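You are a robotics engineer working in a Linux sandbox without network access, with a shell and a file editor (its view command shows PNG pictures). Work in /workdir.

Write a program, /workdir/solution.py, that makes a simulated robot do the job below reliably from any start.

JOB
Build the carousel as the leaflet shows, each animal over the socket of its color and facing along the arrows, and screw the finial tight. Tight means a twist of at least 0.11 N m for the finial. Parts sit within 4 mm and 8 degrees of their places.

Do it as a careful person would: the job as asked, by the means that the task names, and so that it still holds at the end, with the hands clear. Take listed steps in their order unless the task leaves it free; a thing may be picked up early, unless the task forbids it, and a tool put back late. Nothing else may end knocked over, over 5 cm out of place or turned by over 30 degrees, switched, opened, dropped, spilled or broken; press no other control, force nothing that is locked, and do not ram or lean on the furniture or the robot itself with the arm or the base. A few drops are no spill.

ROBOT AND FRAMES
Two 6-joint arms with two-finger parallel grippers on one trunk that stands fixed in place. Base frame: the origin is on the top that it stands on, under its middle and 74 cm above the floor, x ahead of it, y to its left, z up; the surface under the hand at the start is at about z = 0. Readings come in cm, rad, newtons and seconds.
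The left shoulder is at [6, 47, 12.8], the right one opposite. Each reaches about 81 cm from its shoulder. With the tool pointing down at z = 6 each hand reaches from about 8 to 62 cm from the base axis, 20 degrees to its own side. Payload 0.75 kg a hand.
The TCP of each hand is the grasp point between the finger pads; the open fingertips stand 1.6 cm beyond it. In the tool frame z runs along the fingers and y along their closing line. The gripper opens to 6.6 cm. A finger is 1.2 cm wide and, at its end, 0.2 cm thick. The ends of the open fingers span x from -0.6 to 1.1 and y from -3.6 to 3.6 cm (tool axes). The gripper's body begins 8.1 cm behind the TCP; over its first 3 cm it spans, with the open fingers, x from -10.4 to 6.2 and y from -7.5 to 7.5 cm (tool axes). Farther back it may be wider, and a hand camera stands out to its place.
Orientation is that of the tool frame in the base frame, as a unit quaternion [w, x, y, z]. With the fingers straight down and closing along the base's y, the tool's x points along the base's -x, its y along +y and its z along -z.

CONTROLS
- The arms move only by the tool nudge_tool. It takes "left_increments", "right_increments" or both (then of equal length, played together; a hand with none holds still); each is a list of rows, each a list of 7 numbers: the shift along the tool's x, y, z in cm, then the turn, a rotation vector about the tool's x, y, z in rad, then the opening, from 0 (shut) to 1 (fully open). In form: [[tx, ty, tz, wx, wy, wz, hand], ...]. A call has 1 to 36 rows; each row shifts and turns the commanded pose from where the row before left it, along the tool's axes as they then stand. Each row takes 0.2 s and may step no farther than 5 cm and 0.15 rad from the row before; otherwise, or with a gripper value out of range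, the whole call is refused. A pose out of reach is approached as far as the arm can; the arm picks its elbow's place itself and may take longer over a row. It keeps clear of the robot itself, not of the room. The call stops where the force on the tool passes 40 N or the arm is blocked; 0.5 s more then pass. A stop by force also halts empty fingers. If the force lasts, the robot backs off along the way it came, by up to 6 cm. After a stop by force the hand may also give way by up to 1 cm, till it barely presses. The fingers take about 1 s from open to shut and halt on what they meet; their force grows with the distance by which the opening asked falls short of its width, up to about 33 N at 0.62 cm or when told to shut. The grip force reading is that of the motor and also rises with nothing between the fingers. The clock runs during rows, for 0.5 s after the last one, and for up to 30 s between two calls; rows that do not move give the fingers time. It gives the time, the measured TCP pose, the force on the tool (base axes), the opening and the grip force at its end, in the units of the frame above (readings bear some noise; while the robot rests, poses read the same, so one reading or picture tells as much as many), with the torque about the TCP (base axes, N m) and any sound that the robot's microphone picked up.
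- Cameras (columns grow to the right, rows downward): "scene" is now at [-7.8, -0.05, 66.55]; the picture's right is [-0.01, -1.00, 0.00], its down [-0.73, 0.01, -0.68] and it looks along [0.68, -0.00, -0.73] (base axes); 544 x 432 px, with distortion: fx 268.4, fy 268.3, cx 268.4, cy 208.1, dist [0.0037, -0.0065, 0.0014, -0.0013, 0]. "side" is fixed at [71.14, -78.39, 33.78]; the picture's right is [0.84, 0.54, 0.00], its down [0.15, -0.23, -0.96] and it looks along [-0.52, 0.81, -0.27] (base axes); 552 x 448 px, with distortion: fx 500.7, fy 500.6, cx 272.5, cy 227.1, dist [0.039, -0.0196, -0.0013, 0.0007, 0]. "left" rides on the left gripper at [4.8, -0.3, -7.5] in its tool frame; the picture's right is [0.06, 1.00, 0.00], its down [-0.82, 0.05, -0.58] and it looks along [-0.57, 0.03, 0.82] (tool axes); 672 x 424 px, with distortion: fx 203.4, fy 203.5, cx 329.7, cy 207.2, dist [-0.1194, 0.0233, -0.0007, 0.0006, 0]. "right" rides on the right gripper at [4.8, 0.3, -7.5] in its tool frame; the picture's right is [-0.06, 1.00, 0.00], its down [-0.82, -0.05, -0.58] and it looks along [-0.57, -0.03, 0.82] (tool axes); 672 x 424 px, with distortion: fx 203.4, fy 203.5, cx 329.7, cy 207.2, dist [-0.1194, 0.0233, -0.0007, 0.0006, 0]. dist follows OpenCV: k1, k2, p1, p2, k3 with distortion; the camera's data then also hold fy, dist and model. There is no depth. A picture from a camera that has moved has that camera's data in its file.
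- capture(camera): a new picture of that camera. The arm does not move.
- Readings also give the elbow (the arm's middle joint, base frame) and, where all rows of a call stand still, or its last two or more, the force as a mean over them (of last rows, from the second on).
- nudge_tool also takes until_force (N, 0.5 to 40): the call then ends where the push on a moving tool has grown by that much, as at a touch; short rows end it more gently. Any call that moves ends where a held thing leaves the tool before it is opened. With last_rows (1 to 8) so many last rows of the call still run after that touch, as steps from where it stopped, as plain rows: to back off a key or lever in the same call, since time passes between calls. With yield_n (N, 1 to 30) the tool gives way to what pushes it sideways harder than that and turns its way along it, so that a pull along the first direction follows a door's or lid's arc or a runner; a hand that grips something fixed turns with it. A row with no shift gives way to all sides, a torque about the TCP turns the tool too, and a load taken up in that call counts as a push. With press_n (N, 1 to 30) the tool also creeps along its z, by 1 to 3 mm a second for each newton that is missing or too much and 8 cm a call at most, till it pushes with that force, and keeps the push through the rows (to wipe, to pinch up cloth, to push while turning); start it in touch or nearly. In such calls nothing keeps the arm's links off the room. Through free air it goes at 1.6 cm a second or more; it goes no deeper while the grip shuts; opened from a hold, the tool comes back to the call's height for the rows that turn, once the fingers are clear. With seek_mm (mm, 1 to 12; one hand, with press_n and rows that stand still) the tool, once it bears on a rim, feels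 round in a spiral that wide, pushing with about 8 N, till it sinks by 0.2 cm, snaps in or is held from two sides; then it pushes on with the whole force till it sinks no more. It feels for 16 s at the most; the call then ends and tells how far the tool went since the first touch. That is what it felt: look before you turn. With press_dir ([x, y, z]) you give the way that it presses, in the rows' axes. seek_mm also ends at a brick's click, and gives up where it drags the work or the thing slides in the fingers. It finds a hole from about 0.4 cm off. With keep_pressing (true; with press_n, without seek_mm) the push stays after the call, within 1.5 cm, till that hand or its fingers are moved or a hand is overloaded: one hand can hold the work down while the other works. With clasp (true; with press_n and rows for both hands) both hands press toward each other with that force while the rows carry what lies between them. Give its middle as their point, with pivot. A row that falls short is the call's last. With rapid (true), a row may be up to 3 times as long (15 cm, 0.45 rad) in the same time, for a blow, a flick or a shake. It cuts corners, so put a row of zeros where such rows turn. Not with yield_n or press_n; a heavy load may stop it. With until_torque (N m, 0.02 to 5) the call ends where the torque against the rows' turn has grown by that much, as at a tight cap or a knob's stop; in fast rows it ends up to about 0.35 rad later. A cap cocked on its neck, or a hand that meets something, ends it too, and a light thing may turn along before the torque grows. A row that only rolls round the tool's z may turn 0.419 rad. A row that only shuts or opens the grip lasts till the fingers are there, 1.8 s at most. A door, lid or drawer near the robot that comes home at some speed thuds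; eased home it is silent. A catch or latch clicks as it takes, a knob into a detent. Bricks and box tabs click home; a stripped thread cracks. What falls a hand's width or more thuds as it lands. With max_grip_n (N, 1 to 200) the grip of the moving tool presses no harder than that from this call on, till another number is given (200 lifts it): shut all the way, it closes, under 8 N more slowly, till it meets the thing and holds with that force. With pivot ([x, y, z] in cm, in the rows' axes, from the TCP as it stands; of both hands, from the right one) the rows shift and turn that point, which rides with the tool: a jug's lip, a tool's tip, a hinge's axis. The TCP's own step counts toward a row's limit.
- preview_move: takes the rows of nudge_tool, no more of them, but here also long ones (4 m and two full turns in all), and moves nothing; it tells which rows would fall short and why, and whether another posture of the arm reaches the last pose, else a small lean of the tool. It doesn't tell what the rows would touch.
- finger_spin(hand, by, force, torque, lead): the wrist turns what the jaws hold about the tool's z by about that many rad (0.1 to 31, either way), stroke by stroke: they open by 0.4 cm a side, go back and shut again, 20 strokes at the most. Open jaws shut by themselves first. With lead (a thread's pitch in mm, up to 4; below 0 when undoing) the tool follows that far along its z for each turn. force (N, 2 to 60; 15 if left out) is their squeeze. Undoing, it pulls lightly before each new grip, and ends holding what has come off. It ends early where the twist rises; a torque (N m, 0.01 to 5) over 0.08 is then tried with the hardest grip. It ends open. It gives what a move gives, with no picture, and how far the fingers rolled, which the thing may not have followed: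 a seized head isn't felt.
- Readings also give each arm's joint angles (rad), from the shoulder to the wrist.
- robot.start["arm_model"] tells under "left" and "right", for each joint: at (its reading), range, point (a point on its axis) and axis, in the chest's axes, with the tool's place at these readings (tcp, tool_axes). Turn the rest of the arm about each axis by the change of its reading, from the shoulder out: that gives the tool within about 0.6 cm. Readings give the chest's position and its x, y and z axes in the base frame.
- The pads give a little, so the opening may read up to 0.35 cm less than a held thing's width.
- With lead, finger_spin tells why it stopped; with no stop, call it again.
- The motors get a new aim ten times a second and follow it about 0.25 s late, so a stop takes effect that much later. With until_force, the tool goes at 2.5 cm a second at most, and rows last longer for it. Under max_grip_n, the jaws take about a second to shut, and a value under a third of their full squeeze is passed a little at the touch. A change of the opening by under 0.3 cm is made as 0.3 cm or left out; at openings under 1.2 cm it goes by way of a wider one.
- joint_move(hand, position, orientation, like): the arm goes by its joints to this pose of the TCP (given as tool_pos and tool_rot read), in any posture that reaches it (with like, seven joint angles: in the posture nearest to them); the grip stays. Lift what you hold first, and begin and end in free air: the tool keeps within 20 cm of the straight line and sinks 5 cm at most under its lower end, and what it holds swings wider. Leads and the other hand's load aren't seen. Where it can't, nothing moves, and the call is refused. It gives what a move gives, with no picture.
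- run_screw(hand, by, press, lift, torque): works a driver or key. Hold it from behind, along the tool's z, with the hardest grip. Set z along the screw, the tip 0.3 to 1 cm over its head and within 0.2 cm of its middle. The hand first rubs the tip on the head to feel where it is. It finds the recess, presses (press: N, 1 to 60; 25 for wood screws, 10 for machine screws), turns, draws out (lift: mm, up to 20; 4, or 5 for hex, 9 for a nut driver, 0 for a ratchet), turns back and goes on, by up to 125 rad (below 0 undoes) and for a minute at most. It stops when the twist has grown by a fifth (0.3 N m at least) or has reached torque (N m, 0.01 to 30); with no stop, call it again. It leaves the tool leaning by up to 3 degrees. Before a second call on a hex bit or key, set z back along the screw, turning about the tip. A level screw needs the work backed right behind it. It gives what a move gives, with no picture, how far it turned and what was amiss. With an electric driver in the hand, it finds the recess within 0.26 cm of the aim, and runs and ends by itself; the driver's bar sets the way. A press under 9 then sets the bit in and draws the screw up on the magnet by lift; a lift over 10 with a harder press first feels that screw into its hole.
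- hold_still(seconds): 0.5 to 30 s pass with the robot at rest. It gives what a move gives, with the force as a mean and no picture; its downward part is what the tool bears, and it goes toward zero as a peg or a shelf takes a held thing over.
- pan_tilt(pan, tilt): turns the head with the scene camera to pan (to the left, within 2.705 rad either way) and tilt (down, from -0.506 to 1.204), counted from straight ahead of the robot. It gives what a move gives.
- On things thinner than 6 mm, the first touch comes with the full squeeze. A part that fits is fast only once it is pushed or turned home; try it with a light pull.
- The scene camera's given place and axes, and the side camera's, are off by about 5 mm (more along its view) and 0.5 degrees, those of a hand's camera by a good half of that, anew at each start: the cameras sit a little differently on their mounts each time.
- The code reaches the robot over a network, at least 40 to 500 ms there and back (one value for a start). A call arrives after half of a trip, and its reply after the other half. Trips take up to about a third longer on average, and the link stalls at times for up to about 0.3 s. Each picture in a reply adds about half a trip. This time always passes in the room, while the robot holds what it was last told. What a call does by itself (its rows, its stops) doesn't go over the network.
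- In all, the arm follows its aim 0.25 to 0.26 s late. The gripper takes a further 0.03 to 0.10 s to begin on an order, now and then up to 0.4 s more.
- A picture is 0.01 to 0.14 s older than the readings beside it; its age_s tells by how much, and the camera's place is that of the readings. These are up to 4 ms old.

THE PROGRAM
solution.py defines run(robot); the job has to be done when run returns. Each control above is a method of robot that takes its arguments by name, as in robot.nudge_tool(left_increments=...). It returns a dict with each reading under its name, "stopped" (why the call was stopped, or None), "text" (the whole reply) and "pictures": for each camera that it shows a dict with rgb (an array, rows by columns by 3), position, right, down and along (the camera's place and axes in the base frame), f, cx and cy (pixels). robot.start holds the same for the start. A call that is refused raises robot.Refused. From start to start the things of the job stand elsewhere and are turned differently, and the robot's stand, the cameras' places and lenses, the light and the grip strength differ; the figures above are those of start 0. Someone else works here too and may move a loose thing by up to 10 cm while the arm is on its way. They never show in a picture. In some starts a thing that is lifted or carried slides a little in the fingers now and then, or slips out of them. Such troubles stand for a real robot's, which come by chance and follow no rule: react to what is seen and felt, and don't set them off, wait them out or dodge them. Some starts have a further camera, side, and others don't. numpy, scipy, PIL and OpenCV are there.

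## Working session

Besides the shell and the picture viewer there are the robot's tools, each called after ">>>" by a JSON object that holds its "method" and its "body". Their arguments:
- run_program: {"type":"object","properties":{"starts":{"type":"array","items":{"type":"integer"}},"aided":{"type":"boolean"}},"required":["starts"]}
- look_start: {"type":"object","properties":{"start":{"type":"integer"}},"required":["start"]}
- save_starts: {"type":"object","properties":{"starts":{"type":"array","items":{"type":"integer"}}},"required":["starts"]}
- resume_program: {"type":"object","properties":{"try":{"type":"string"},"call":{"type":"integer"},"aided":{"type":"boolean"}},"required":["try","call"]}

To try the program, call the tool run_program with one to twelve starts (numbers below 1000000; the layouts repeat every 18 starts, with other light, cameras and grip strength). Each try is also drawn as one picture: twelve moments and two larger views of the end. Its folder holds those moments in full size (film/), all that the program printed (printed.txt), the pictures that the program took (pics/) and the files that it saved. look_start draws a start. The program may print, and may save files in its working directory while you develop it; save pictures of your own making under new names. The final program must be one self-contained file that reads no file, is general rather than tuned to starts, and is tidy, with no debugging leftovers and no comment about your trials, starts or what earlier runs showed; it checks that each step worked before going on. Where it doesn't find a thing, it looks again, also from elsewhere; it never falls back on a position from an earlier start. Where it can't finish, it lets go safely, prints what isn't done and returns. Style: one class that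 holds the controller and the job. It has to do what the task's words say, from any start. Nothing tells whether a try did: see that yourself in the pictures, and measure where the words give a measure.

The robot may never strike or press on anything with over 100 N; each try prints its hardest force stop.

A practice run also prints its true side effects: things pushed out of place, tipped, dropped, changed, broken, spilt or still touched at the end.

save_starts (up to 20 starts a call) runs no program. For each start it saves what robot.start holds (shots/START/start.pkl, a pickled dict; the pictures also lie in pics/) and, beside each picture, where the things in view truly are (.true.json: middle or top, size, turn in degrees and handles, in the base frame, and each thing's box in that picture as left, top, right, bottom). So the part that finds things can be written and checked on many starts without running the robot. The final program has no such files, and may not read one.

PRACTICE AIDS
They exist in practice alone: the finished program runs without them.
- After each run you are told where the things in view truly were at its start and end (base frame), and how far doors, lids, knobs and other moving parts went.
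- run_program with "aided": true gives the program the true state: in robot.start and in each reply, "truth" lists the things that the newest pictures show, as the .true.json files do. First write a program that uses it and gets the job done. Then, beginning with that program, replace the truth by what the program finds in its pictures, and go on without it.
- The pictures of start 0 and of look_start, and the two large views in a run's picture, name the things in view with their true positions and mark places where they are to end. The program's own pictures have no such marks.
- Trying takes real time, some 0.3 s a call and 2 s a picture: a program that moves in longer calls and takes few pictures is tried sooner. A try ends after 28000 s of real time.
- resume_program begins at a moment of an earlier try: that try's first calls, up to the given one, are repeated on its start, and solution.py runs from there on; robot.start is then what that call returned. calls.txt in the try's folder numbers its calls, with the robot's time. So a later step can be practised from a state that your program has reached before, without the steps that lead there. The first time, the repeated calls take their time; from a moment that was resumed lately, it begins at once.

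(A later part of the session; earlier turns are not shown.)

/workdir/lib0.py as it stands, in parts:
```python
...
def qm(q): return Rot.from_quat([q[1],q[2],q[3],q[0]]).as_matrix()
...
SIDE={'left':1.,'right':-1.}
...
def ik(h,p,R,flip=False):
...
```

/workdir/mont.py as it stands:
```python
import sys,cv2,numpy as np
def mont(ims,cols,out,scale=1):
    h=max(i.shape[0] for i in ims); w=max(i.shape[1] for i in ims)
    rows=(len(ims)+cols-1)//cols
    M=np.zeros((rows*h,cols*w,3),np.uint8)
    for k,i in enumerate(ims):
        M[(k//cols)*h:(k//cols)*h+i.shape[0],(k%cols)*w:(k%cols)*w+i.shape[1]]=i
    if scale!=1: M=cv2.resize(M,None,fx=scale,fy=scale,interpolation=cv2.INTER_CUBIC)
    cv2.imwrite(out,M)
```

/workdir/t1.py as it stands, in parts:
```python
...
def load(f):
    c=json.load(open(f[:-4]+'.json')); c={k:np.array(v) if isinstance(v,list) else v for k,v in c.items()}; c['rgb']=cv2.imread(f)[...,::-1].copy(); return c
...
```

```bash
cd /workdir && python3 -c "
import json
for s in range(18):
    T=json.load(open(f'shots/{s}/pics/000_scene.true.json'))
    T=T if isinstance(T,list) else T.get('things',T)
    print(s, '; '.join('%s %s y%s t%s'%(t['name'].split()[-1][:4] if 'bead' not in t['name'] else t['name'][:2]+'b',[round(x,1) for x in t['centre']],t.get('yaw'),t.get('tilt')) for t in T if 'pole' not in t['name']))
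"; cat mock0.py
```

```text
0 wash [26.0, 17.0, 2.2] y-90.0 t0; plat [43.5, 26.5, 2.7] y-70.0 t0; drum [51.8, 1.9, 3.0] y95.0 t0; drum [49.9, -2.6, 3.0] y5.0 t0; cano [40.7, -16.7, 3.3] y7.0 t0; ring [54.5, -30.6, 1.2] y152.0 t37; shb [24.3, -23.7, 1.8] y-170.0 t0; duck [32.6, -35.2, 3.1] y-50.0 t0; lob [21.1, -7.0, 1.4] y125.0 t0; whal [29.5, 30.0, 2.8] y101.0 t0; shb [46.8, -36.1, 1.8] y-2.0 t0; rabb [24.6, 39.3, 3.2] y97.0 t0
1 wash [26.0, 17.0, 2.2] y-90.0 t0; plat [43.5, 26.5, 2.7] y-70.0 t0; drum [49.2, 0.0, 3.0] y-90.0 t0; drum [51.3, 10.9, 3.0] y-161.0 t0; cano [41.8, -16.7, 3.3] y-167.0 t0; ring [54.4, -34.1, 1.2] y106.0 t44; shb [22.8, -34.1, 1.8] y-52.0 t0; duck [18.6, -4.1, 0.8] y65.0 t90; lob [26.7, -25.5, 2.6] y18.0 t0; whal [20.4, 16.2, 1.9] y-49.0 t26; shb [46.9, -40.6, 0.6] y45.0 t180; rabb [24.9, 31.6, 3.2] y143.0 t0
2 wash [26.0, 17.0, 2.2] y-90.0 t0; plat [43.5, 26.5, 2.7] y-70.0 t0; drum [46.3, 11.8, 3.0] y-66.0 t0; drum [51.0, 5.9, 3.0] y-54.0 t0; cano [43.5, -17.5, 3.3] y-90.0 t0; ring [47.2, -39.2, 0.6] y-114.0 t0; shb [26.3, -18.8, 1.8] y93.0 t0; duck [18.3, -21.3, 0.8] y93.0 t90; lob [29.3, -36.1, 2.6] y-19.0 t0; whal [30.1, 18.7, 2.8] y93.0 t0; shb [54.6, -38.8, 0.6] y-92.0 t0; rabb [17.1, 29.8, 2.0] y-64.0 t0
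3 wash [26.0, 17.0, 2.2] y-90.0 t0; plat [42.1, 25.1, 2.7] y93.0 t0; drum [52.3, -4.6, 3.0] y87.0 t0; drum [48.5, 3.5, 3.0] y-96.0 t0; cano [43.5, -17.5, 3.3] y-90.0 t0; ring [46.9, -32.5, 1.8] y-18.0 t0; shb [16.9, -30.9, 0.6] y179.0 t0; duck [31.0, -30.1, 3.1] y169.0 t0; lob [22.8, -27.3, 2.6] y-139.0 t0; whal [20.8, -1.9, 1.6] y71.0 t0; shb [41.9, -34.0, 1.8] y-19.0 t0; rabb [19.2, 41.1, 2.0] y-133.0 t0
4 wash [26.0, 17.0, 2.2] y-90.0 t0; plat [43.5, 26.5, 2.7] y-70.0 t0; drum [51.5, 1.5, 3.0] y163.0 t0; drum [49.2, 9.0, 3.0] y-90.0 t0; cano [43.5, -17.5, 3.3] y-90.0 t0; ring [42.8, -32.8, 1.8] y177.0 t0; shb [18.0, -9.4, 0.6] y19.0 t0; duck [30.7, -28.0, 3.1] y24.0 t0; lob [26.2, -20.3, 2.6] y179.0 t0; whal [18.0, 14.6, 1.6] y-119.0 t0; shb [37.7, -29.3, 1.8] y21.0 t0; rabb [26.3, 50.2, 0.8] y-177.0 t90
5 wash [26.0, 17.0, 2.2] y-90.0 t0; plat [43.5, 26.5, 2.7] y-70.0 t0; drum [50.4, 3.4, 3.0] y-112.0 t0; drum [51.1, 9.3, 3.0] y-76.0 t0; cano [43.5, -17.5, 3.3] y-90.0 t0; ring [54.3, -34.6, 1.2] y71.0 t47; shb [19.2, -25.9, 0.6] y-157.0 t0; duck [30.9, -40.0, 0.8] y-31.0 t90; lob [23.8, -10.5, 2.6] y-63.0 t0; whal [16.3, -7.2, 1.6] y-32.0 t0; shb [39.2, -36.1, 1.8] y-85.0 t0; rabb [19.7, 41.1, 2.0] y-14.0 t0
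6 wash [26.0, 12.0, 2.2] y-90.0 t0; plat [43.5, 21.5, 2.7] y-70.0 t0; drum [49.1, 5.4, 3.0] y-13.0 t0; drum [48.5, -0.6, 3.0] y0.0 t0; cano [43.5, -22.5, 3.3] y-90.0 t0; ring [36.8, -43.3, 1.3] y20.0 t56; shb [30.6, -31.3, 1.8] y-4.0 t0; duck [20.0, -12.2, 0.8] y-64.0 t90; lob [20.4, -31.9, 1.4] y81.0 t0; whal [26.9, 43.9, 0.8] y-21.0 t90; shb [54.7, -39.5, 0.6] y166.0 t0; rabb [17.9, 13.0, 2.0] y12.0 t0
7 wash [26.0, 17.0, 2.2] y-90.0 t0; plat [43.5, 26.5, 2.7] y-70.0 t0; drum [52.1, -0.7, 3.0] y-90.0 t0; drum [49.2, 9.0, 3.0] y-90.0 t0; cano [41.5, -17.7, 3.3] y-176.0 t0; ring [41.0, -38.2, 1.3] y-166.0 t53; shb [27.6, -21.2, 1.8] y79.0 t0; duck [20.3, -20.8, 1.9] y52.0 t0; lob [22.8, -13.4, 2.6] y-114.0 t0; whal [16.7, 22.9, 1.6] y104.0 t0; shb [36.9, -31.2, 1.8] y148.0 t0; rabb [18.8, 36.8, 0.8] y-99.0 t90
8 wash [26.0, 17.0, 2.2] y-90.0 t0; plat [43.5, 26.5, 2.7] y-70.0 t0; drum [47.5, -1.1, 3.0] y-5.0 t0; drum [50.7, 10.7, 3.0] y-44.0 t0; cano [43.5, -17.5, 3.3] y-90.0 t0; ring [54.8, -37.2, 1.3] y81.0 t90; shb [10.0, -32.4, 0.6] y122.0 t0; duck [19.1, -5.9, 1.9] y144.0 t0; lob [26.5, -37.4, 2.6] y41.0 t0; whal [19.8, 32.8, 1.6] y6.0 t0; shb [35.6, -36.4, 1.8] y141.0 t0; rabb [27.8, 29.4, 3.2] y-101.0 t0
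9 wash [21.0, 12.0, 2.2] y-90.0 t0; plat [38.5, 21.5, 2.7] y-70.0 t0; drum [46.9, -7.2, 3.0] y162.0 t0; drum [44.1, 5.4, 3.0] y-90.0 t0; cano [38.5, -22.5, 3.3] y-90.0 t0; ring [46.4, -40.3, 1.8] y48.0 t0; shb [15.1, -9.9, 0.6] y-91.0 t180; duck [28.6, -38.3, 3.1] y-117.0 t0; lob [17.7, -5.7, 2.6] y-118.0 t0; whal [15.2, 1.8, 1.6] y-52.0 t0; shb [40.9, -33.9, 1.8] y91.0 t0; rabb [21.7, 32.0, 3.2] y16.0 t0
10 wash [21.0, 12.0, 2.2] y-90.0 t0; plat [38.5, 21.5, 2.7] y-70.0 t0; drum [41.6, -4.9, 3.0] y-126.0 t0; drum [42.2, 2.4, 3.0] y125.0 t0; cano [38.5, -22.5, 3.3] y-90.0 t0; ring [43.1, -38.6, 1.8] y-178.0 t0; shb [25.7, -40.4, 1.8] y-72.0 t0; duck [17.8, -36.2, 3.1] y2.0 t0; lob [12.5, -35.8, 0.9] y-178.0 t90; whal [11.8, 11.6, 1.6] y63.0 t0; shb [38.0, -43.7, 0.6] y87.0 t0; rabb [12.6, -3.3, 2.0] y39.0 t0
11 wash [21.0, 12.0, 2.2] y-90.0 t0; plat [38.5, 21.5, 2.7] y-70.0 t0; drum [44.5, -9.1, 3.0] y-27.0 t0; drum [46.9, 6.6, 3.0] y167.0 t0; cano [38.5, -22.5, 3.3] y-90.0 t0; ring [47.5, -38.6, 1.8] y35.0 t0; shb [11.2, -16.2, 0.6] y-178.0 t0; duck [25.6, -27.1, 3.1] y8.0 t0; lob [23.5, -33.1, 2.6] y-134.0 t0; whal [15.7, -0.2, 1.6] y-100.0 t0; shb [34.1, -34.7, 1.8] y26.0 t0; rabb [11.2, 9.6, 2.0] y112.0 t0
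12 wash [26.0, 17.0, 2.2] y-90.0 t0; plat [40.2, 26.5, 2.7] y-83.0 t0; drum [46.7, 4.0, 3.0] y52.0 t0; drum [47.5, 9.8, 3.0] y-157.0 t0; cano [43.5, -17.5, 3.3] y-90.0 t0; ring [49.2, -34.7, 1.8] y22.0 t0; shb [23.4, -30.8, 1.8] y-177.0 t0; duck [21.0, -20.2, 2.5] y-36.0 t28; lob [16.8, -14.8, 1.4] y52.0 t0; whal [18.6, 28.3, 1.6] y-89.0 t0; shb [38.1, -32.0, 1.8] y-90.0 t0; rabb [18.8, 10.5, 2.0] y128.0 t0
13 wash [21.0, 12.0, 2.2] y-90.0 t0; plat [38.5, 21.5, 2.7] y-70.0 t0; drum [44.3, -8.8, 3.0] y-67.0 t0; drum [45.8, 7.5, 3.0] y31.0 t0; cano [36.4, -21.3, 3.3] y-88.0 t0; ring [46.9, -39.7, 1.8] y-59.0 t0; shb [18.5, -16.2, 1.8] y165.0 t0; duck [28.7, -41.8, 3.1] y-88.0 t0; lob [23.9, -40.3, 2.6] y-27.0 t0; whal [12.7, 4.2, 0.8] y-104.0 t90; shb [30.4, -34.7, 1.8] y2.0 t0; rabb [22.3, 20.4, 3.2] y-65.0 t0
14 wash [26.0, 17.0, 2.2] y-90.0 t0; plat [43.5, 26.5, 2.7] y-70.0 t0; drum [51.7, 10.4, 3.0] y164.0 t0; drum [49.3, 5.2, 3.0] y105.0 t0; cano [43.5, -17.5, 3.3] y-90.0 t0; ring [46.1, -38.3, 1.3] y94.0 t42; shb [17.2, -21.1, 0.6] y140.0 t0; duck [25.2, -25.8, 3.1] y-80.0 t0; lob [16.5, -7.5, 1.4] y-74.0 t0; whal [23.5, 21.8, 2.8] y175.0 t0; shb [58.2, -29.3, 0.6] y62.0 t0; rabb [19.7, 41.7, 0.8] y-115.0 t90
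15 wash [26.0, 17.0, 2.2] y-90.0 t0; plat [43.5, 26.5, 2.7] y-70.0 t0; drum [50.2, -5.4, 3.0] y39.0 t0; drum [46.7, 11.2, 3.0] y-128.0 t0; cano [43.5, -17.5, 3.3] y-90.0 t0; ring [36.5, -38.8, 1.3] y-1.0 t90; shb [15.5, -35.2, 0.6] y-24.0 t0; duck [29.2, -30.0, 3.1] y144.0 t0; lob [22.8, -25.9, 2.6] y-101.0 t0; whal [20.1, 7.0, 0.8] y93.0 t90; shb [36.3, -29.9, 1.8] y165.0 t0; rabb [25.0, 23.8, 3.2] y-130.0 t0
16 wash [26.0, 17.0, 2.2] y-90.0 t0; plat [43.5, 26.5, 2.7] y-70.0 t0; drum [49.2, 0.0, 3.0] y-90.0 t0; drum [49.0, 5.9, 3.0] y-130.0 t0; cano [43.5, -17.5, 3.3] y-90.0 t0; ring [44.4, -38.3, 1.2] y16.0 t47; shb [18.0, -36.1, 0.6] y10.0 t0; duck [19.8, -9.3, 1.9] y-179.0 t0; lob [24.2, -30.9, 2.6] y-62.0 t0; whal [17.4, 29.3, 1.6] y-25.0 t0; shb [38.9, -35.9, 1.8] y-62.0 t0; rabb [25.7, 24.0, 3.2] y-111.0 t0
17 wash [26.0, 17.0, 2.2] y-90.0 t0; plat [43.5, 26.5, 2.7] y-70.0 t0; drum [51.0, -3.0, 3.0] y44.0 t0; drum [46.0, 6.0, 3.0] y9.0 t0; cano [43.5, -17.5, 3.3] y-90.0 t0; ring [51.7, -34.5, 1.8] y127.0 t0; shb [22.6, -29.0, 1.8] y-9.0 t0; duck [20.4, -38.2, 1.9] y139.0 t0; lob [16.6, -30.7, 1.4] y-174.0 t0; whal [35.1, 44.5, 2.8] y-14.0 t0; shb [35.3, -31.4, 1.8] y-109.0 t0; rabb [24.6, 30.9, 3.2] y133.0 t0
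import pickle,sys,json,numpy as np
class M:
    class Refused(Exception): pass
    def __init__(s,k):
        s.start=pickle.load(open(f'shots/{k}/start.pkl','rb')); s.n=0; s.c=0
        s.start['truth']=json.load(open(f'shots/{k}/pics/000_scene.true.json'))['things']
    def nudge_tool(s,**k): s.n+=1; return s.start
    def capture(s,camera): s.c+=1; return s.start
    def __getattr__(s,a): return lambda **k: s.start
import solution
solution.B.save=lambda s:None
for k in sys.argv[1:]:
    m=M(k); solution.run(m); print('calls',m.n,'pics',m.c)
```

```bash
cd /workdir && ls v pics runs/003_start0 runs/006_start7/pics; python3 -c "
import cv2,glob
from mont import mont
fs=sorted(glob.glob('runs/003_start0/pics/0[0-9][0-9]_left.png'))[1:]
mont([cv2.imread(f) for f in fs[:9]],3,'v/a.png',0.9)
"
```

```text
pics:

runs/003_start0:
calls.txt
film
film.png
log.pkl
pics
printed.txt
solution.py

runs/006_start7/pics:
000_left.json
000_left.png
000_right.json
000_right.png
000_scene.json
000_scene.png
000_side.json
000_side.png
005_left.json
005_left.png
008_left.json
008_left.png
010_left.json
010_left.png

v:
a.png
b.png
sc0.png
sc1.png
sc2.png
```

View /workdir/v/a.png

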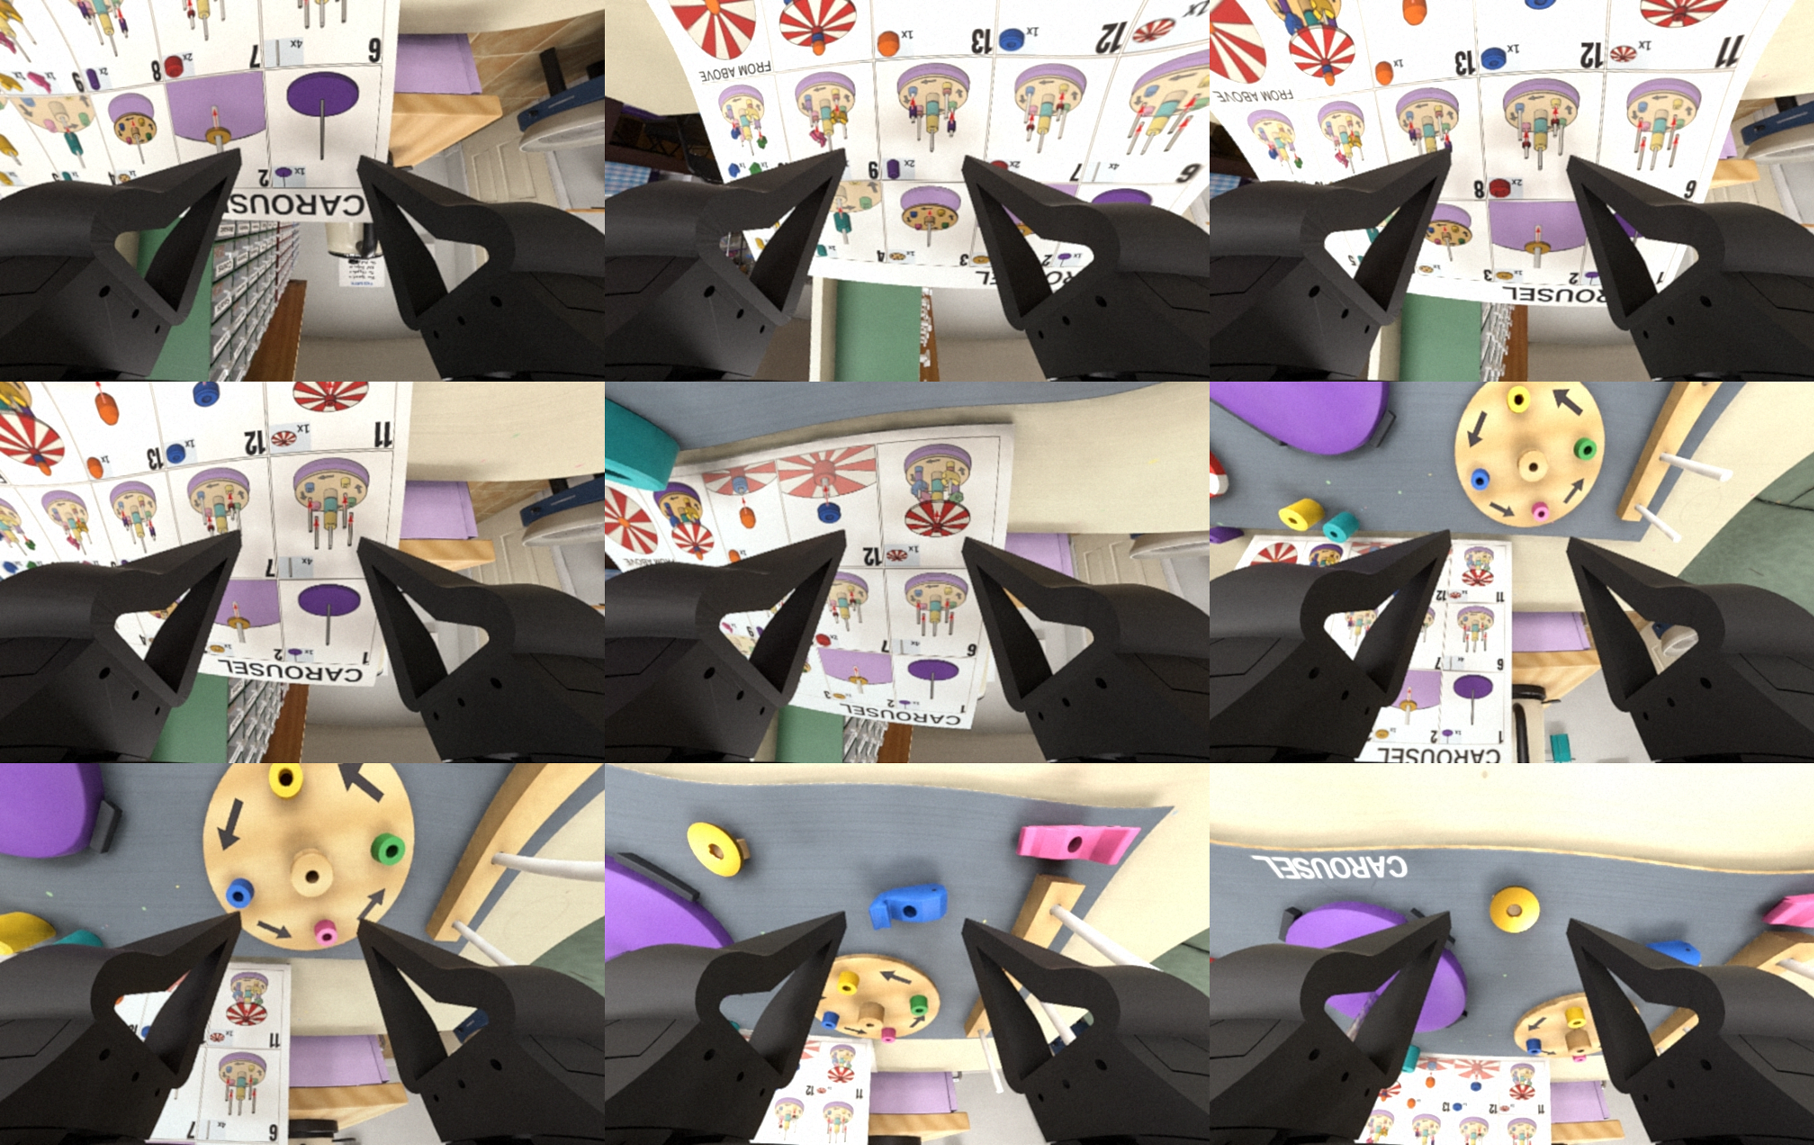

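```bash
cd /workdir && cat > t8.py <<'E'
from lib0 import *
np.set_printoptions(precision=3,suppress=True,linewidth=220)
for s in range(18):
    d=pickle.load(open(f'shots/{s}/start.pkl','rb'))
    o=[]
    for h in SIDE:
        R=qm(d[h+'_tool_rot']); c=d['pictures'][h]
        o.append(R.T@(np.array(c['position'])-d[h+'_tool_pos'])); 
        q=ik(h,d[h+'_tool_pos'],R); j=np.delete(d[h+'_joint angles'],2)
    c=d['pictures']['scene']
    print(s,d['chest position'],o[0].round(2),(R.T@d['pictures']['right']['along']),'q-j',q-j,round(d['pictures']['left']['f']),round(c['f']),np.round(c['position'],1),d['left_tool_pos'])
print(d.keys(), c.keys())
E
python3 t8.py; cat t1.py mont.py; sed -n 1,12p runs/005_start0/calls.txt | cut -c1-300
```

```text
0 [0.0, 0.01, 12.8] [ 4.7  -0.25 -7.55] [-0.573 -0.035  0.818] q-j [-0.    -0.001  0.     0.     0.001 -0.001] 203 268 [-7.8 -0.  66.6] [32.79, 12.95, 25.4]
1 [-0.01, 0.0, 12.81] [ 4.71 -0.31 -7.58] [-0.573 -0.035  0.819] q-j [ 0.    -0.002  0.    -0.002 -0.002  0.001] 203 292 [-9.1  0.5 65. ] [31.41, 16.08, 22.93]
2 [0.01, 0.0, 12.8] [ 4.79 -0.33 -7.52] [-0.573 -0.037  0.819] q-j [-0.    -0.001  0.001 -0.    -0.001 -0.001] 203 255 [-8.8  0.4 65.2] [33.81, 9.93, 22.88]
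3 [0.01, 0.01, 12.81] [ 4.72 -0.23 -7.54] [-0.574 -0.035  0.818] q-j [-0.001  0.     0.001 -0.002  0.    -0.001] 203 230 [-9.1  1.4 65.1] [33.04, 12.28, 22.87]
4 [0.02, 0.02, 12.83] [ 4.78 -0.31 -7.55] [-0.573 -0.035  0.819] q-j [ 0.002 -0.001 -0.    -0.001 -0.001  0.003] 203 275 [-8.5  0.7 65.6] [27.26, 9.42, 27.5]
5 [0.0, 0.01, 12.78] [ 4.7  -0.27 -7.52] [-0.574 -0.033  0.818] q-j [-0.001 -0.001 -0.001 -0.001  0.     0.   ] 203 228 [-8.5 -0.4 65.6] [33.18, 11.91, 26.51]
6 [-0.0, -0.01, 12.8] [ 4.79 -0.31 -7.54] [-0.574 -0.033  0.818] q-j [ 0.001 -0.001 -0.    -0.001 -0.     0.001] 203 235 [-8.   0.5 66.2] [32.9, 12.56, 22.9]
7 [-0.02, -0.0, 12.79] [ 4.81 -0.29 -7.55] [-0.573 -0.036  0.819] q-j [ 0.    -0.     0.    -0.    -0.001  0.   ] 203 236 [-8.6  0.7 65.5] [33.31, 11.53, 22.84]
8 [-0.0, -0.0, 12.8] [ 4.72 -0.32 -7.55] [-0.574 -0.035  0.818] q-j [ 0.     0.001  0.    -0.002  0.001  0.   ] 203 289 [-9.1  0.2 64.9] [32.35, 14.03, 22.91]
9 [0.02, 0.03, 12.81] [ 4.69 -0.28 -7.54] [-0.572 -0.037  0.82 ] q-j [ 0.001 -0.004  0.003 -0.    -0.003  0.   ] 203 263 [-9.  -0.1 65. ] [34.43, 7.39, 22.76]
10 [0.02, -0.02, 12.81] [ 4.7  -0.28 -7.54] [-0.574 -0.035  0.818] q-j [ 0.002  0.001 -0.    -0.     0.001  0.001] 203 229 [-8.4 -0.3 65.7] [28.57, 3.76, 27.07]
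11 [0.01, -0.02, 12.81] [ 4.76 -0.3  -7.53] [-0.574 -0.035  0.818] q-j [-0.002 -0.001  0.001  0.001 -0.001  0.001] 203 263 [-10.    0.4  64.1] [34.58, 6.83, 22.76]
12 [-0.01, -0.02, 12.79] [ 4.76 -0.27 -7.54] [-0.574 -0.034  0.818] q-j [ 0.     0.    -0.001 -0.002 -0.001  0.001] 203 256 [-9.   0.6 65. ] [32.48, 13.75, 22.92]
13 [-0.0, 0.01, 12.79] [ 4.71 -0.29 -7.55] [-0.575 -0.037  0.817] q-j [-0.001 -0.002 -0.001  0.    -0.001 -0.001] 203 274 [-9.4 -0.2 64.6] [34.92, 4.99, 22.81]
14 [-0.0, -0.01, 12.81] [ 4.82 -0.27 -7.52] [-0.574 -0.034  0.818] q-j [ 0.002 -0.001  0.001 -0.002 -0.002  0.001] 203 255 [-8.4  0.1 65.7] [28.04, 6.75, 27.15]
15 [-0.01, -0.01, 12.81] [ 4.81 -0.3  -7.55] [-0.573 -0.035  0.818] q-j [ 0.001 -0.001  0.001 -0.001 -0.001 -0.   ] 203 260 [-8.2  0.6 66. ] [32.42, 13.84, 24.91]
16 [-0.01, 0.0, 12.79] [ 4.74 -0.3  -7.52] [-0.573 -0.035  0.819] q-j [ 0.    -0.001 -0.     0.    -0.001  0.   ] 203 284 [-9.3  0.1 64.7] [33.25, 11.56, 22.83]
17 [-0.0, 0.0, 12.78] [ 4.74 -0.29 -7.55] [-0.574 -0.036  0.818] q-j [ 0.    -0.001  0.     0.    -0.001 -0.001] 203 265 [-8.6 -0.2 65.4] [27.55, 8.34, 28.06]
dict_keys(['stopped', 'text', 'clock', 'left_tool_pos', 'left_tool_rot', 'left_force', 'left_torque', 'left_width', 'left_finger_force', 'left_joint angles', 'left_elbow', 'right_tool_pos', 'right_tool_rot', 'right_force', 'right_torque', 'right_width', 'right_finger_force', 'right_joint angles', 'right_elbow', 'chest position', 'chest axes', 'head pan, tilt', 'pictures', 'arm_model']) dict_keys(['position', 'right', 'down', 'along', 'f', 'cx', 'cy', 'fy', 'dist', 'model', 'age_s', 'rgb'])
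from lib0 import *
from mont import *
import json,glob
def load(f):
    c=json.load(open(f[:-4]+'.json')); c={k:np.array(v) if isinstance(v,list) else v for k,v in c.items()}; c['rgb']=cv2.imread(f)[...,::-1].copy(); return c
def circ(x,y,z,r,n=60):
    a=np.linspace(0,2*np.pi,n); return np.stack([x+r*np.cos(a),y+r*np.sin(a),z+0*a],1)
def line(a,b,n=40): return np.linspace(a,b,n)
def draw(c,curves,s=1):
    im=cv2.resize(c['rgb'][...,::-1],None,fx=s,fy=s,interpolation=cv2.INTER_CUBIC)
    for P in curves:
        d=P-c['position']; z=d@c['along']; ok=(z>1)&(np.linalg.norm(d,axis=1)<2.4*z)
        for u in proj(c,P[ok]): cv2.circle(im,tuple(np.round((u+.5)*s-.5).astype(int)),1 if s>1 else 0,(0,255,0),-1)
    return im
if __name__=='__main__':
  cs=[circ(36,4.5,3,9),circ(43.5,26.5,2,8.2),circ(40.7,-16.7,2,8.8),line([36,4.5,3],[36,4.5,18]),line([22.5,-37,1.2],[22.5,46,1.2],100),line([53.5,-37,1.2],[53.5,46,1.2],100)]+[line([x,41,2],[x,41,10.4],10) for x in (29,35,41,47)]
  fs=sorted(glob.glob('runs/004_start0/pics/*.png'))
  print([f[-13:] for f in fs[:8]])
  mont([draw(load(fs[i]),cs) for i in (4,3,5,9,14,41)],2,'v/a.png',1.2)
import sys,cv2,numpy as np
def mont(ims,cols,out,scale=1):
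    h=max(i.shape[0] for i in ims); w=max(i.shape[1] for i in ims)
    rows=(len(ims)+cols-1)//cols
    M=np.zeros((rows*h,cols*w,3),np.uint8)
    for k,i in enumerate(ims):
        M[(k//cols)*h:(k//cols)*h+i.shape[0],(k%cols)*w:(k%cols)*w+i.shape[1]]=i
    if scale!=1: M=cv2.resize(M,None,fx=scale,fy=scale,interpolation=cv2.INTER_CUBIC)
    cv2.imwrite(out,M)
1 4.7 s nudge_tool
2 9.2 s nudge_tool
3 17.2 s nudge_tool
4 23.9 s nudge_tool
5 24.8 s nudge_tool
6 25.8 s nudge_tool
7 26.6 s nudge_tool
8 27.6 s nudge_tool
9 28.5 s nudge_tool
10 29.4 s nudge_tool
11 30.4 s nudge_tool
12 31.3 s nudge_tool
```

```bash
cd /workdir && python3 -c "
import cv2,glob
from mont import mont
mont([cv2.imread(f'shots/{s}/pics/000_scene.png')[150:400] for s in (1,2,5,6,9,10,11,13,14,15,16,17)],3,'v/a.png',1.15)
"
```

```text
(no output)
```

View /workdir/v/a.png

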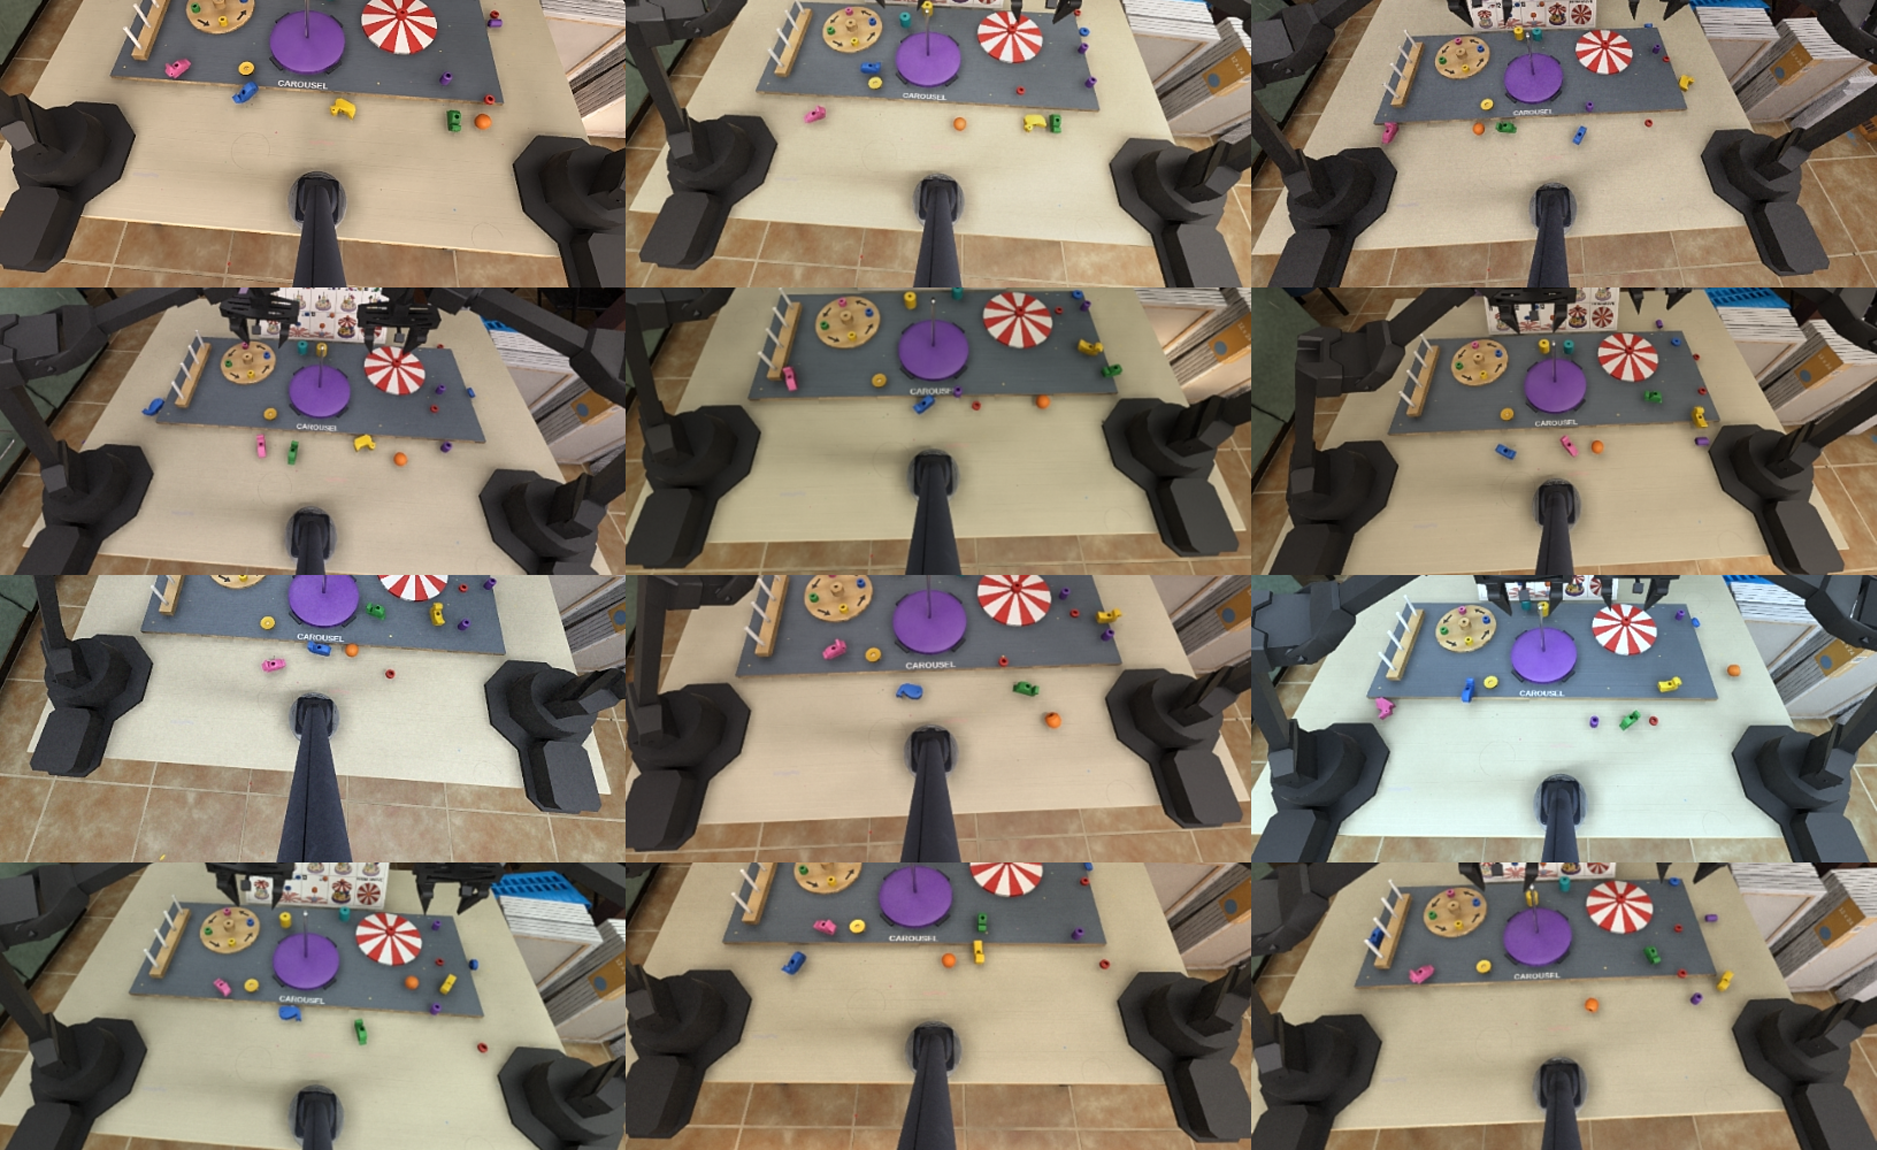

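```bash
mkdir -p /workdir/src && cd /workdir && cat > src/a_geom.py <<'E'
"""Builds the toy carousel with two arms, guided by the head and hand cameras.

Lengths are in cm and angles in rad. Poses are 4x4 matrices, alone or in stacks.
"""
from itertools import product
from types import SimpleNamespace

import cv2
import numpy as np
from scipy.spatial.transform import Rotation

# ------------------------------------------------------------------ geometry

X, Y, Z = 0, 1, 2
DEG = np.pi / 180
UP = np.array([0.0, 0.0, 1.0])


def turn(axis, angle):
    angle = np.asarray(angle, float)
    pose = np.tile(np.eye(4), angle.shape + (1, 1))
    i, j = (axis + 1) % 3, (axis + 2) % 3
    pose[..., i, i] = pose[..., j, j] = np.cos(angle)
    pose[..., j, i] = np.sin(angle)
    pose[..., i, j] = -np.sin(angle)
    return pose


def shift(offset):
    offset = np.asarray(offset, float)
    pose = np.tile(np.eye(4), offset.shape[:-1] + (1, 1))
    pose[..., :3, 3] = offset
    return pose


def twist(step):
    """The pose given by a shift and a rotation vector."""
    pose = shift(step[:3])
    pose[:3, :3] = Rotation.from_rotvec(step[3:6]).as_matrix()
    return pose


def untwist(pose):
    return np.r_[pose[:3, 3], Rotation.from_matrix(pose[:3, :3]).as_rotvec()]


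def inverse(pose):
    result = np.array(pose)
    result[..., :3, :3] = np.swapaxes(pose[..., :3, :3], -1, -2)
    result[..., :3, 3:] = -result[..., :3, :3] @ pose[..., :3, 3:]
    return result


def carry(pose, points):
    return np.asarray(points, float) @ np.swapaxes(pose[..., :3, :3], -1, -2) + pose[..., None, :3, 3]


def spot_of(pose, point):
    return pose[..., :3, :3] @ np.asarray(point, float) + pose[..., :3, 3]


def length(vectors):
    return np.linalg.norm(vectors, axis=-1)


def unit(vectors):
    return vectors / (length(vectors)[..., None] + 1e-12)


def wrap(angle):
    return (angle + np.pi) % (2 * np.pi) - np.pi


def heading(vector):
    return np.arctan2(vector[..., 1], vector[..., 0])


def lean_of(pose):
    return np.arccos(np.clip(pose[..., 2, 2], -1, 1))


def aim(azimuth, tilt, roll=np.pi):
    """A tool pointing down, then tilted toward an azimuth. At roll pi the camera is on top."""
    return turn(Z, azimuth) @ turn(Y, np.pi - np.asarray(tilt)) @ turn(Z, roll)


# ---------------------------------------------------------------- kinematics

UPPER_ARM, FOREARM, HAND = (5.955, 0, 30), 30.0, 19.99
UPPER_LENGTH, UPPER_BEND = np.hypot(5.955, 30), np.arctan2(5.955, 30)
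LOWEST = np.array([-3.05, -1.81, 0.035, -3.05, 0.12, -3.05])
HIGHEST = np.array([3.05, 1.22, 3.1, 3.05, 2.199, 3.05])
WRIST_REACH = 60.0
CAMERA_MOUNT = {"left": shift([4.75, -0.28, -7.54]) @ turn(Z, -3.46 * DEG) @ turn(Y, -35 * DEG) @ turn(Z, 90 * DEG),
                "right": shift([4.75, 0.28, -7.54]) @ turn(Z, 3.46 * DEG) @ turn(Y, -35 * DEG) @ turn(Z, 90 * DEG)}


def forward(joints):
    """The tool's pose, counted from the shoulder."""
    q = np.moveaxis(joints, -1, 0)
    return (turn(Z, q[0]) @ turn(Y, q[1]) @ shift(UPPER_ARM) @ turn(Y, q[2]) @ shift(FOREARM * UP)
            @ turn(Z, q[3]) @ turn(Y, q[4]) @ turn(Z, q[5]) @ shift(HAND * UP))


def bend(radius, height):
    """Shoulder and elbow angles that bring the wrist to a radius and a height."""
    cosine = (radius ** 2 + height ** 2 - UPPER_LENGTH ** 2 - FOREARM ** 2) / (2 * UPPER_LENGTH * FOREARM)
    elbow = np.arccos(np.clip(cosine, -1, 1))
    inner = np.arctan2(FOREARM * np.sin(elbow), UPPER_LENGTH + FOREARM * np.cos(elbow))
    return np.arctan2(radius, height) - inner - UPPER_BEND, elbow + UPPER_BEND


def unbend(joints):
    """The wrist's radius and height."""
    upper, fore = joints[..., 1] + UPPER_BEND, joints[..., 1] + joints[..., 2]
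    return UPPER_LENGTH * np.sin(upper) + FOREARM * np.sin(fore), UPPER_LENGTH * np.cos(upper) + FOREARM * np.cos(fore)


def backward(pose):
    """Joint angles for a tool pose counted from the shoulder; a pose out of reach stretches the arm."""
    wrist = spot_of(pose, -HAND * UP)
    waist = heading(wrist)
    shoulder, elbow = bend(length(wrist[..., :2]), wrist[..., 2])
    rest = inverse(turn(Z, waist) @ turn(Y, shoulder + elbow)) @ pose
    return np.stack([waist, shoulder, elbow, heading(rest[..., :3, 2]), lean_of(rest),
                     np.arctan2(rest[..., 2, 1], -rest[..., 2, 0])], -1)


E
cat > src/c_vision.py <<'E'
# -------------------------------------------------------------------- vision

# hue, half its range, least saturation, least brightness
PAINTS = {"purple": (274, 26, 0.28, 0.10), "blue": (219, 16, 0.45, 0.14), "teal": (179, 20, 0.40, 0.13),
          "green": (125, 32, 0.35, 0.10), "yellow": (45, 13, 0.56, 0.20), "orange": (23, 11, 0.62, 0.22),
          "red": (1, 13, 0.50, 0.15), "pink": (335, 17, 0.30, 0.22), "wood": (35, 10, 0.30, 0.30)}
BOARD_COLOR = np.array([0.365, 0.41, 0.46])


def ramp(value):
    return np.clip(0.5 + value, 0, 1)


def picture_pose(picture):
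    left, _, right = np.linalg.svd(np.stack([picture["right"], picture["down"], picture["along"]], 1))
    pose = shift(picture["position"])
    pose[:3, :3] = left @ right
    return pose


def make_view(picture, pose, gain):
    """A white-balanced picture with its camera's pose; `free` marks the pixels that nothing hides."""
    rgb = picture["rgb"] * np.float32(gain / 255)
    return SimpleNamespace(rgb=rgb, hsv=cv2.cvtColor(cv2.GaussianBlur(rgb, (0, 0), 0.6), cv2.COLOR_RGB2HSV),
                           picture=picture, pose=pose, free=np.ones(rgb.shape[:2], bool), paints={},
                           focal=np.array([picture["f"], picture.get("fy", picture["f"])]),
                           middle=np.array([picture["cx"], picture["cy"]]),
                           lens=np.array(picture.get("dist", np.zeros(5)), float))


def pixels(view, points):
    """Where points given in the camera's axes show in the picture."""
    depth = np.maximum(points[..., 2], 1e-3)
    x, y = points[..., 0] / depth, points[..., 1] / depth
    k1, k2, p1, p2, k3 = view.lens
    square = np.minimum(x * x + y * y, 6)
    scale = 1 + square * (k1 + square * (k2 + square * k3))
    return view.middle + view.focal * np.stack([x * scale + 2 * p1 * x * y + p2 * (square + 2 * x * x),
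                                                y * scale + 2 * p2 * x * y + p1 * (square + 2 * y * y)], -1)


def project(view, points):
    return pixels(view, carry(inverse(view.pose), points))


def sight(view, spots):
    """Lines of sight through pixels, in the camera's axes and at depth one."""
    flat = ((np.asarray(spots, float) - view.middle) / view.focal).reshape(-1, 1, 2)
    flat = cv2.undistortPointsIter(flat, np.eye(3), view.lens, None, None, (3, 30, 1e-9))[:, 0]
    return np.c_[flat, np.ones(len(flat))]


def ground(view, spots, height):
    """The points at a height that show in these pixels."""
    rays, eye = sight(view, spots) @ view.pose[:3, :3].T, view.pose[:3, 3]
    return eye + rays * (height - eye[2]) / np.minimum(rays[:, 2:], -1e-3)


def paint_map(view, paint):
    """How much each pixel looks like a paint, from 0 to 1."""
    if paint not in view.paints:
        hue, saturation, value = np.moveaxis(view.hsv, 2, 0)
        if paint == "board":
            match = ramp((view.rgb[..., 2] - view.rgb[..., 0]) / (value + 0.05) / 0.08 - 0.6) * ramp((0.42 - saturation) / 0.1)
        elif paint == "white":
            match = ramp((value - 0.5) / 0.15) * ramp((0.16 - saturation) / 0.08)
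        elif paint == "striped":
            match = np.maximum(paint_map(view, "red"), paint_map(view, "white"))
        else:
            middle, span, vivid, bright = PAINTS[paint]
            match = (ramp((span - np.abs((hue - middle + 180) % 360 - 180)) / 6)
                     * ramp((saturation - vivid) / 0.12) * ramp((value - bright) / 0.08))
        view.paints[paint] = match.astype(np.float32)
    return view.paints[paint]


def read_mask(mask, spots, border=4):
    """A mask's values at pixels; false near and beyond the picture's border."""
    spots = np.rint(spots)
    inside = np.all((spots >= border) & (spots < np.array(mask.shape[::-1]) - border), -1)
    inside[inside] = mask[spots[inside][:, 1].astype(int), spots[inside][:, 0].astype(int)] > 0
    return inside


def widen(mask, reach):
    disc = cv2.getStructuringElement(cv2.MORPH_ELLIPSE, (2 * reach + 1, 2 * reach + 1))
    return cv2.dilate(mask.astype(np.uint8), disc) > 0


def outline(view, corners, spacing):
    """Points along the outline of a convex piece, and the outline's direction at each, in the camera's axes."""
    ahead = corners[corners[:, 2] > 0.3]
    if len(ahead) < 3:
        return np.zeros((0, 3)), np.zeros((0, 3))
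    starts = ahead[cv2.convexHull(np.float32(ahead[:, :2] / ahead[:, 2:]), returnPoints=False)[:, 0]]
    ends = np.roll(starts, -1, 0)
    spans = np.minimum(length(pixels(view, ends) - pixels(view, starts)), 900) + 1e-6
    bounds = np.r_[0, np.cumsum(spans)]
    count = int(np.clip(bounds[-1] / spacing, 10, 300))
    marks = (np.arange(count) + 0.5) / count * bounds[-1]
    edge = np.searchsorted(bounds, marks) - 1
    share = (marks - bounds[edge]) / spans[edge]
    share = share * starts[edge, 2] / (share * starts[edge, 2] + (1 - share) * ends[edge, 2])
    along = (ends - starts)[edge]
    return starts[edge] + share[:, None] * along, unit(along)


def fill(mask, spots):
    if len(spots):
        cv2.fillPoly(mask, [np.int32(np.clip(spots, -4000, 4000) * 8)], 1, shift=3)


def silhouette(view, pieces, pose):
    """The pixels that convex pieces at a pose cover."""
    mask = np.zeros(view.free.shape, np.uint8)
    seen = inverse(view.pose) @ pose
    for corners in pieces:
        fill(mask, pixels(view, outline(view, carry(seen, corners), 2)[0]))
    return mask > 0


def find_edges(view, spots, normals, paint, reach):
    """How far along each normal the paint ends, in pixels, and whether such an edge was found."""
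    steps = np.arange(-reach - 3, reach + 3.1, 0.5)
    grid = np.float32(spots[:, None] + steps[:, None] * normals[:, None])
    colors = cv2.remap(view.rgb, grid, None, cv2.INTER_CUBIC)
    middle = np.arange(6, len(steps) - 6)
    slope = length(colors[:, middle + 1] - colors[:, middle - 1])
    score = slope / (slope + 0.1) * np.exp(-0.5 * (steps[middle] / (reach + 1)) ** 2)
    if paint:
        match = cv2.remap(paint_map(view, paint), grid, None, cv2.INTER_LINEAR)
        match = (match + np.roll(match, 1, 1) + np.roll(match, -1, 1)) / 3
        score *= match[:, middle - 3] * (1 - match[:, middle + 4])
    best = middle[score.argmax(1)]
    across = colors[np.arange(len(best))[:, None], best[:, None] + np.arange(-4, 5)]
    step = across[:, 0] - across[:, -1]
    contrast = np.sum(step ** 2, 1) + 1e-6
    cover = np.clip(np.sum((across - across[:, -1:]) * step[:, None], 2) / contrast[:, None], -0.2, 1.2)
    offsets = steps[best] - 2.25 + 0.5 * cover.sum(1)
    return offsets, (score.max(1) > 0.12) & (np.abs(offsets - steps[best]) < 1.1) & (contrast > 0.005)


def match_contour(view, shape, seen, reach):
    """Pairs points on a shape's contour with edges in the picture; `seen` is its pose in the camera's axes."""
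    found, tried = [(np.zeros((0, 3)), np.zeros((0, 2)), np.zeros(0))], 0
    for paint, pieces in shape.coats.items():
        curves = [outline(view, carry(seen, corners), 3) for corners in pieces]
        points, along = (np.concatenate(c) for c in zip(*curves))
        spots = pixels(view, points)
        tangents = unit(pixels(view, points + 1e-3 * along) - spots)
        normals = np.stack([tangents[:, 1], -tangents[:, 0]], 1)
        usable = read_mask(view.free, spots) & (length(points) < 2.4 * points[:, 2])
        if len(pieces) > 1:
            covered = np.zeros(view.free.shape, np.uint8)
            for curve, _ in curves:
                fill(covered, pixels(view, curve))
            usable &= ~read_mask(covered, spots + 1.8 * normals)
        if usable.any():
            points, spots, normals = points[usable], spots[usable], normals[usable]
            offsets, good = find_edges(view, spots, normals, paint, reach)
            found.append((carry(inverse(seen), points[good]), normals[good], (np.sum(spots * normals, 1) + offsets)[good]))
            tried += len(points)
    return *(np.concatenate(f) for f in zip(*found)), tried


def align(pairs, place, spread, reaches, start=None):
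    """Fits parameters so that contours lie on the pictures' edges.

    `pairs` lists (view, shape); `place(parameters)` gives each shape's pose in its camera's axes;
    `spread` tells how far from zero each parameter is expected. Returns the parameters and the
    share of the visible contour that lies on an edge.
    """
    spread = np.asarray(spread, float)
    values = np.zeros(len(spread)) if start is None else np.array(start, float)
    share = 0.0
    for reach in reaches:
        matches = [match_contour(view, shape, seen, reach) for (view, shape), seen in zip(pairs, place(values))]

        def misses(trial):
            return np.concatenate([np.sum(pixels(view, carry(seen, points)) * normals, 1) - edges
                                   for (view, _), seen, (points, normals, edges, _) in zip(pairs, place(trial), matches)])

        miss = misses(values)
        slopes = np.stack([(misses(values + 1e-4 * step) - miss) / 1e-4 for step in np.eye(len(values))], 1)
        for _ in range(3):
            weights = 1 / (1 + (4 * miss / reach) ** 2) / max(1, reach / 2)
            change = np.linalg.solve(slopes.T @ (slopes * weights[:, None]) + np.diag(spread ** -2),
                                     -slopes.T @ (miss * weights) - values / spread ** 2)
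            values, miss = values + change, miss + slopes @ change
        share = np.sum(np.exp(-miss ** 2)) / max(12, sum(match[3] for match in matches))
    return values, share


def fit_pose(views, shape, pose, spread, reaches=(6, 4, 3, 2, 2), pivot=None):
    """Refines a shape's pose; `spread` holds shifts along, then turns about the axes of `pivot`."""
    pivot = shift(spot_of(pose, shape.middle)) if pivot is None else pivot
    eyes, local = [inverse(view.pose) @ pivot for view in views], inverse(pivot) @ pose

    def place(step):
        moved = twist(step) @ local
        return [eye @ moved for eye in eyes]

    step, share = align([(view, shape) for view in views], place, spread, reaches)
    return pivot @ twist(step) @ local, share


def find_blobs(view, paint, least, allowed=True):
    """Masks of the connected patches of a paint, largest first."""
    count, labels, stats, _ = cv2.connectedComponentsWithStats(np.uint8((paint_map(view, paint) > 0.5) & view.free & allowed))
    areas = stats[:, cv2.CC_STAT_AREA]
    return [labels == k for k in sorted(range(1, count), key=lambda k: -areas[k])[:12] if areas[k] >= least]


def centroid(mask):
    return np.argwhere(mask).mean(0)[::-1]


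E
python3 - <<'E'
import sys; sys.path.insert(0,'src')
exec(open('src/a_geom.py').read())
print(CAMERA_MOUNT['left'].round(4)); print(aim(0,0,0).round(2), aim(0,.5).round(2))
import pickle
L=pickle.load(open('runs/004_start0/log.pkl','rb'))
last=None; o=[]
for r in L:
    if 'left_tool_pos' in r: last=r
    elif 'left' in r['pictures'] and last:
        c=r['pictures']['left']; q=last['left_tool_rot']; R=Rotation.from_quat(q[1:]+q[:1]).as_matrix()
        o.append(np.r_[R.T@(np.array(c['position'])-last['left_tool_pos']),R.T@c['along'],R.T@c['right']])
o=np.array(o); print(len(o),o.mean(0).round(4),o.std(0).round(4))
E
```

```text
[[ 0.0604 -0.8177 -0.5725  4.75  ]
 [ 0.9982  0.0494  0.0346 -0.28  ]
 [ 0.     -0.5736  0.8192 -7.54  ]
 [ 0.      0.      0.      1.    ]]
[[-1.  0.  0.  0.]
 [ 0.  1.  0.  0.]
 [-0.  0. -1.  0.]
 [ 0.  0.  0.  1.]] [[ 0.88  0.    0.48  0.  ]
 [ 0.   -1.    0.    0.  ]
 [ 0.48  0.   -0.88  0.  ]
 [ 0.    0.    0.    1.  ]]Traceback (most recent call last):
  File "<stdin>", line 5, in <module>
FileNotFoundError: [Errno 2] No such file or directory: 'runs/004_start0/log.pkl'
```

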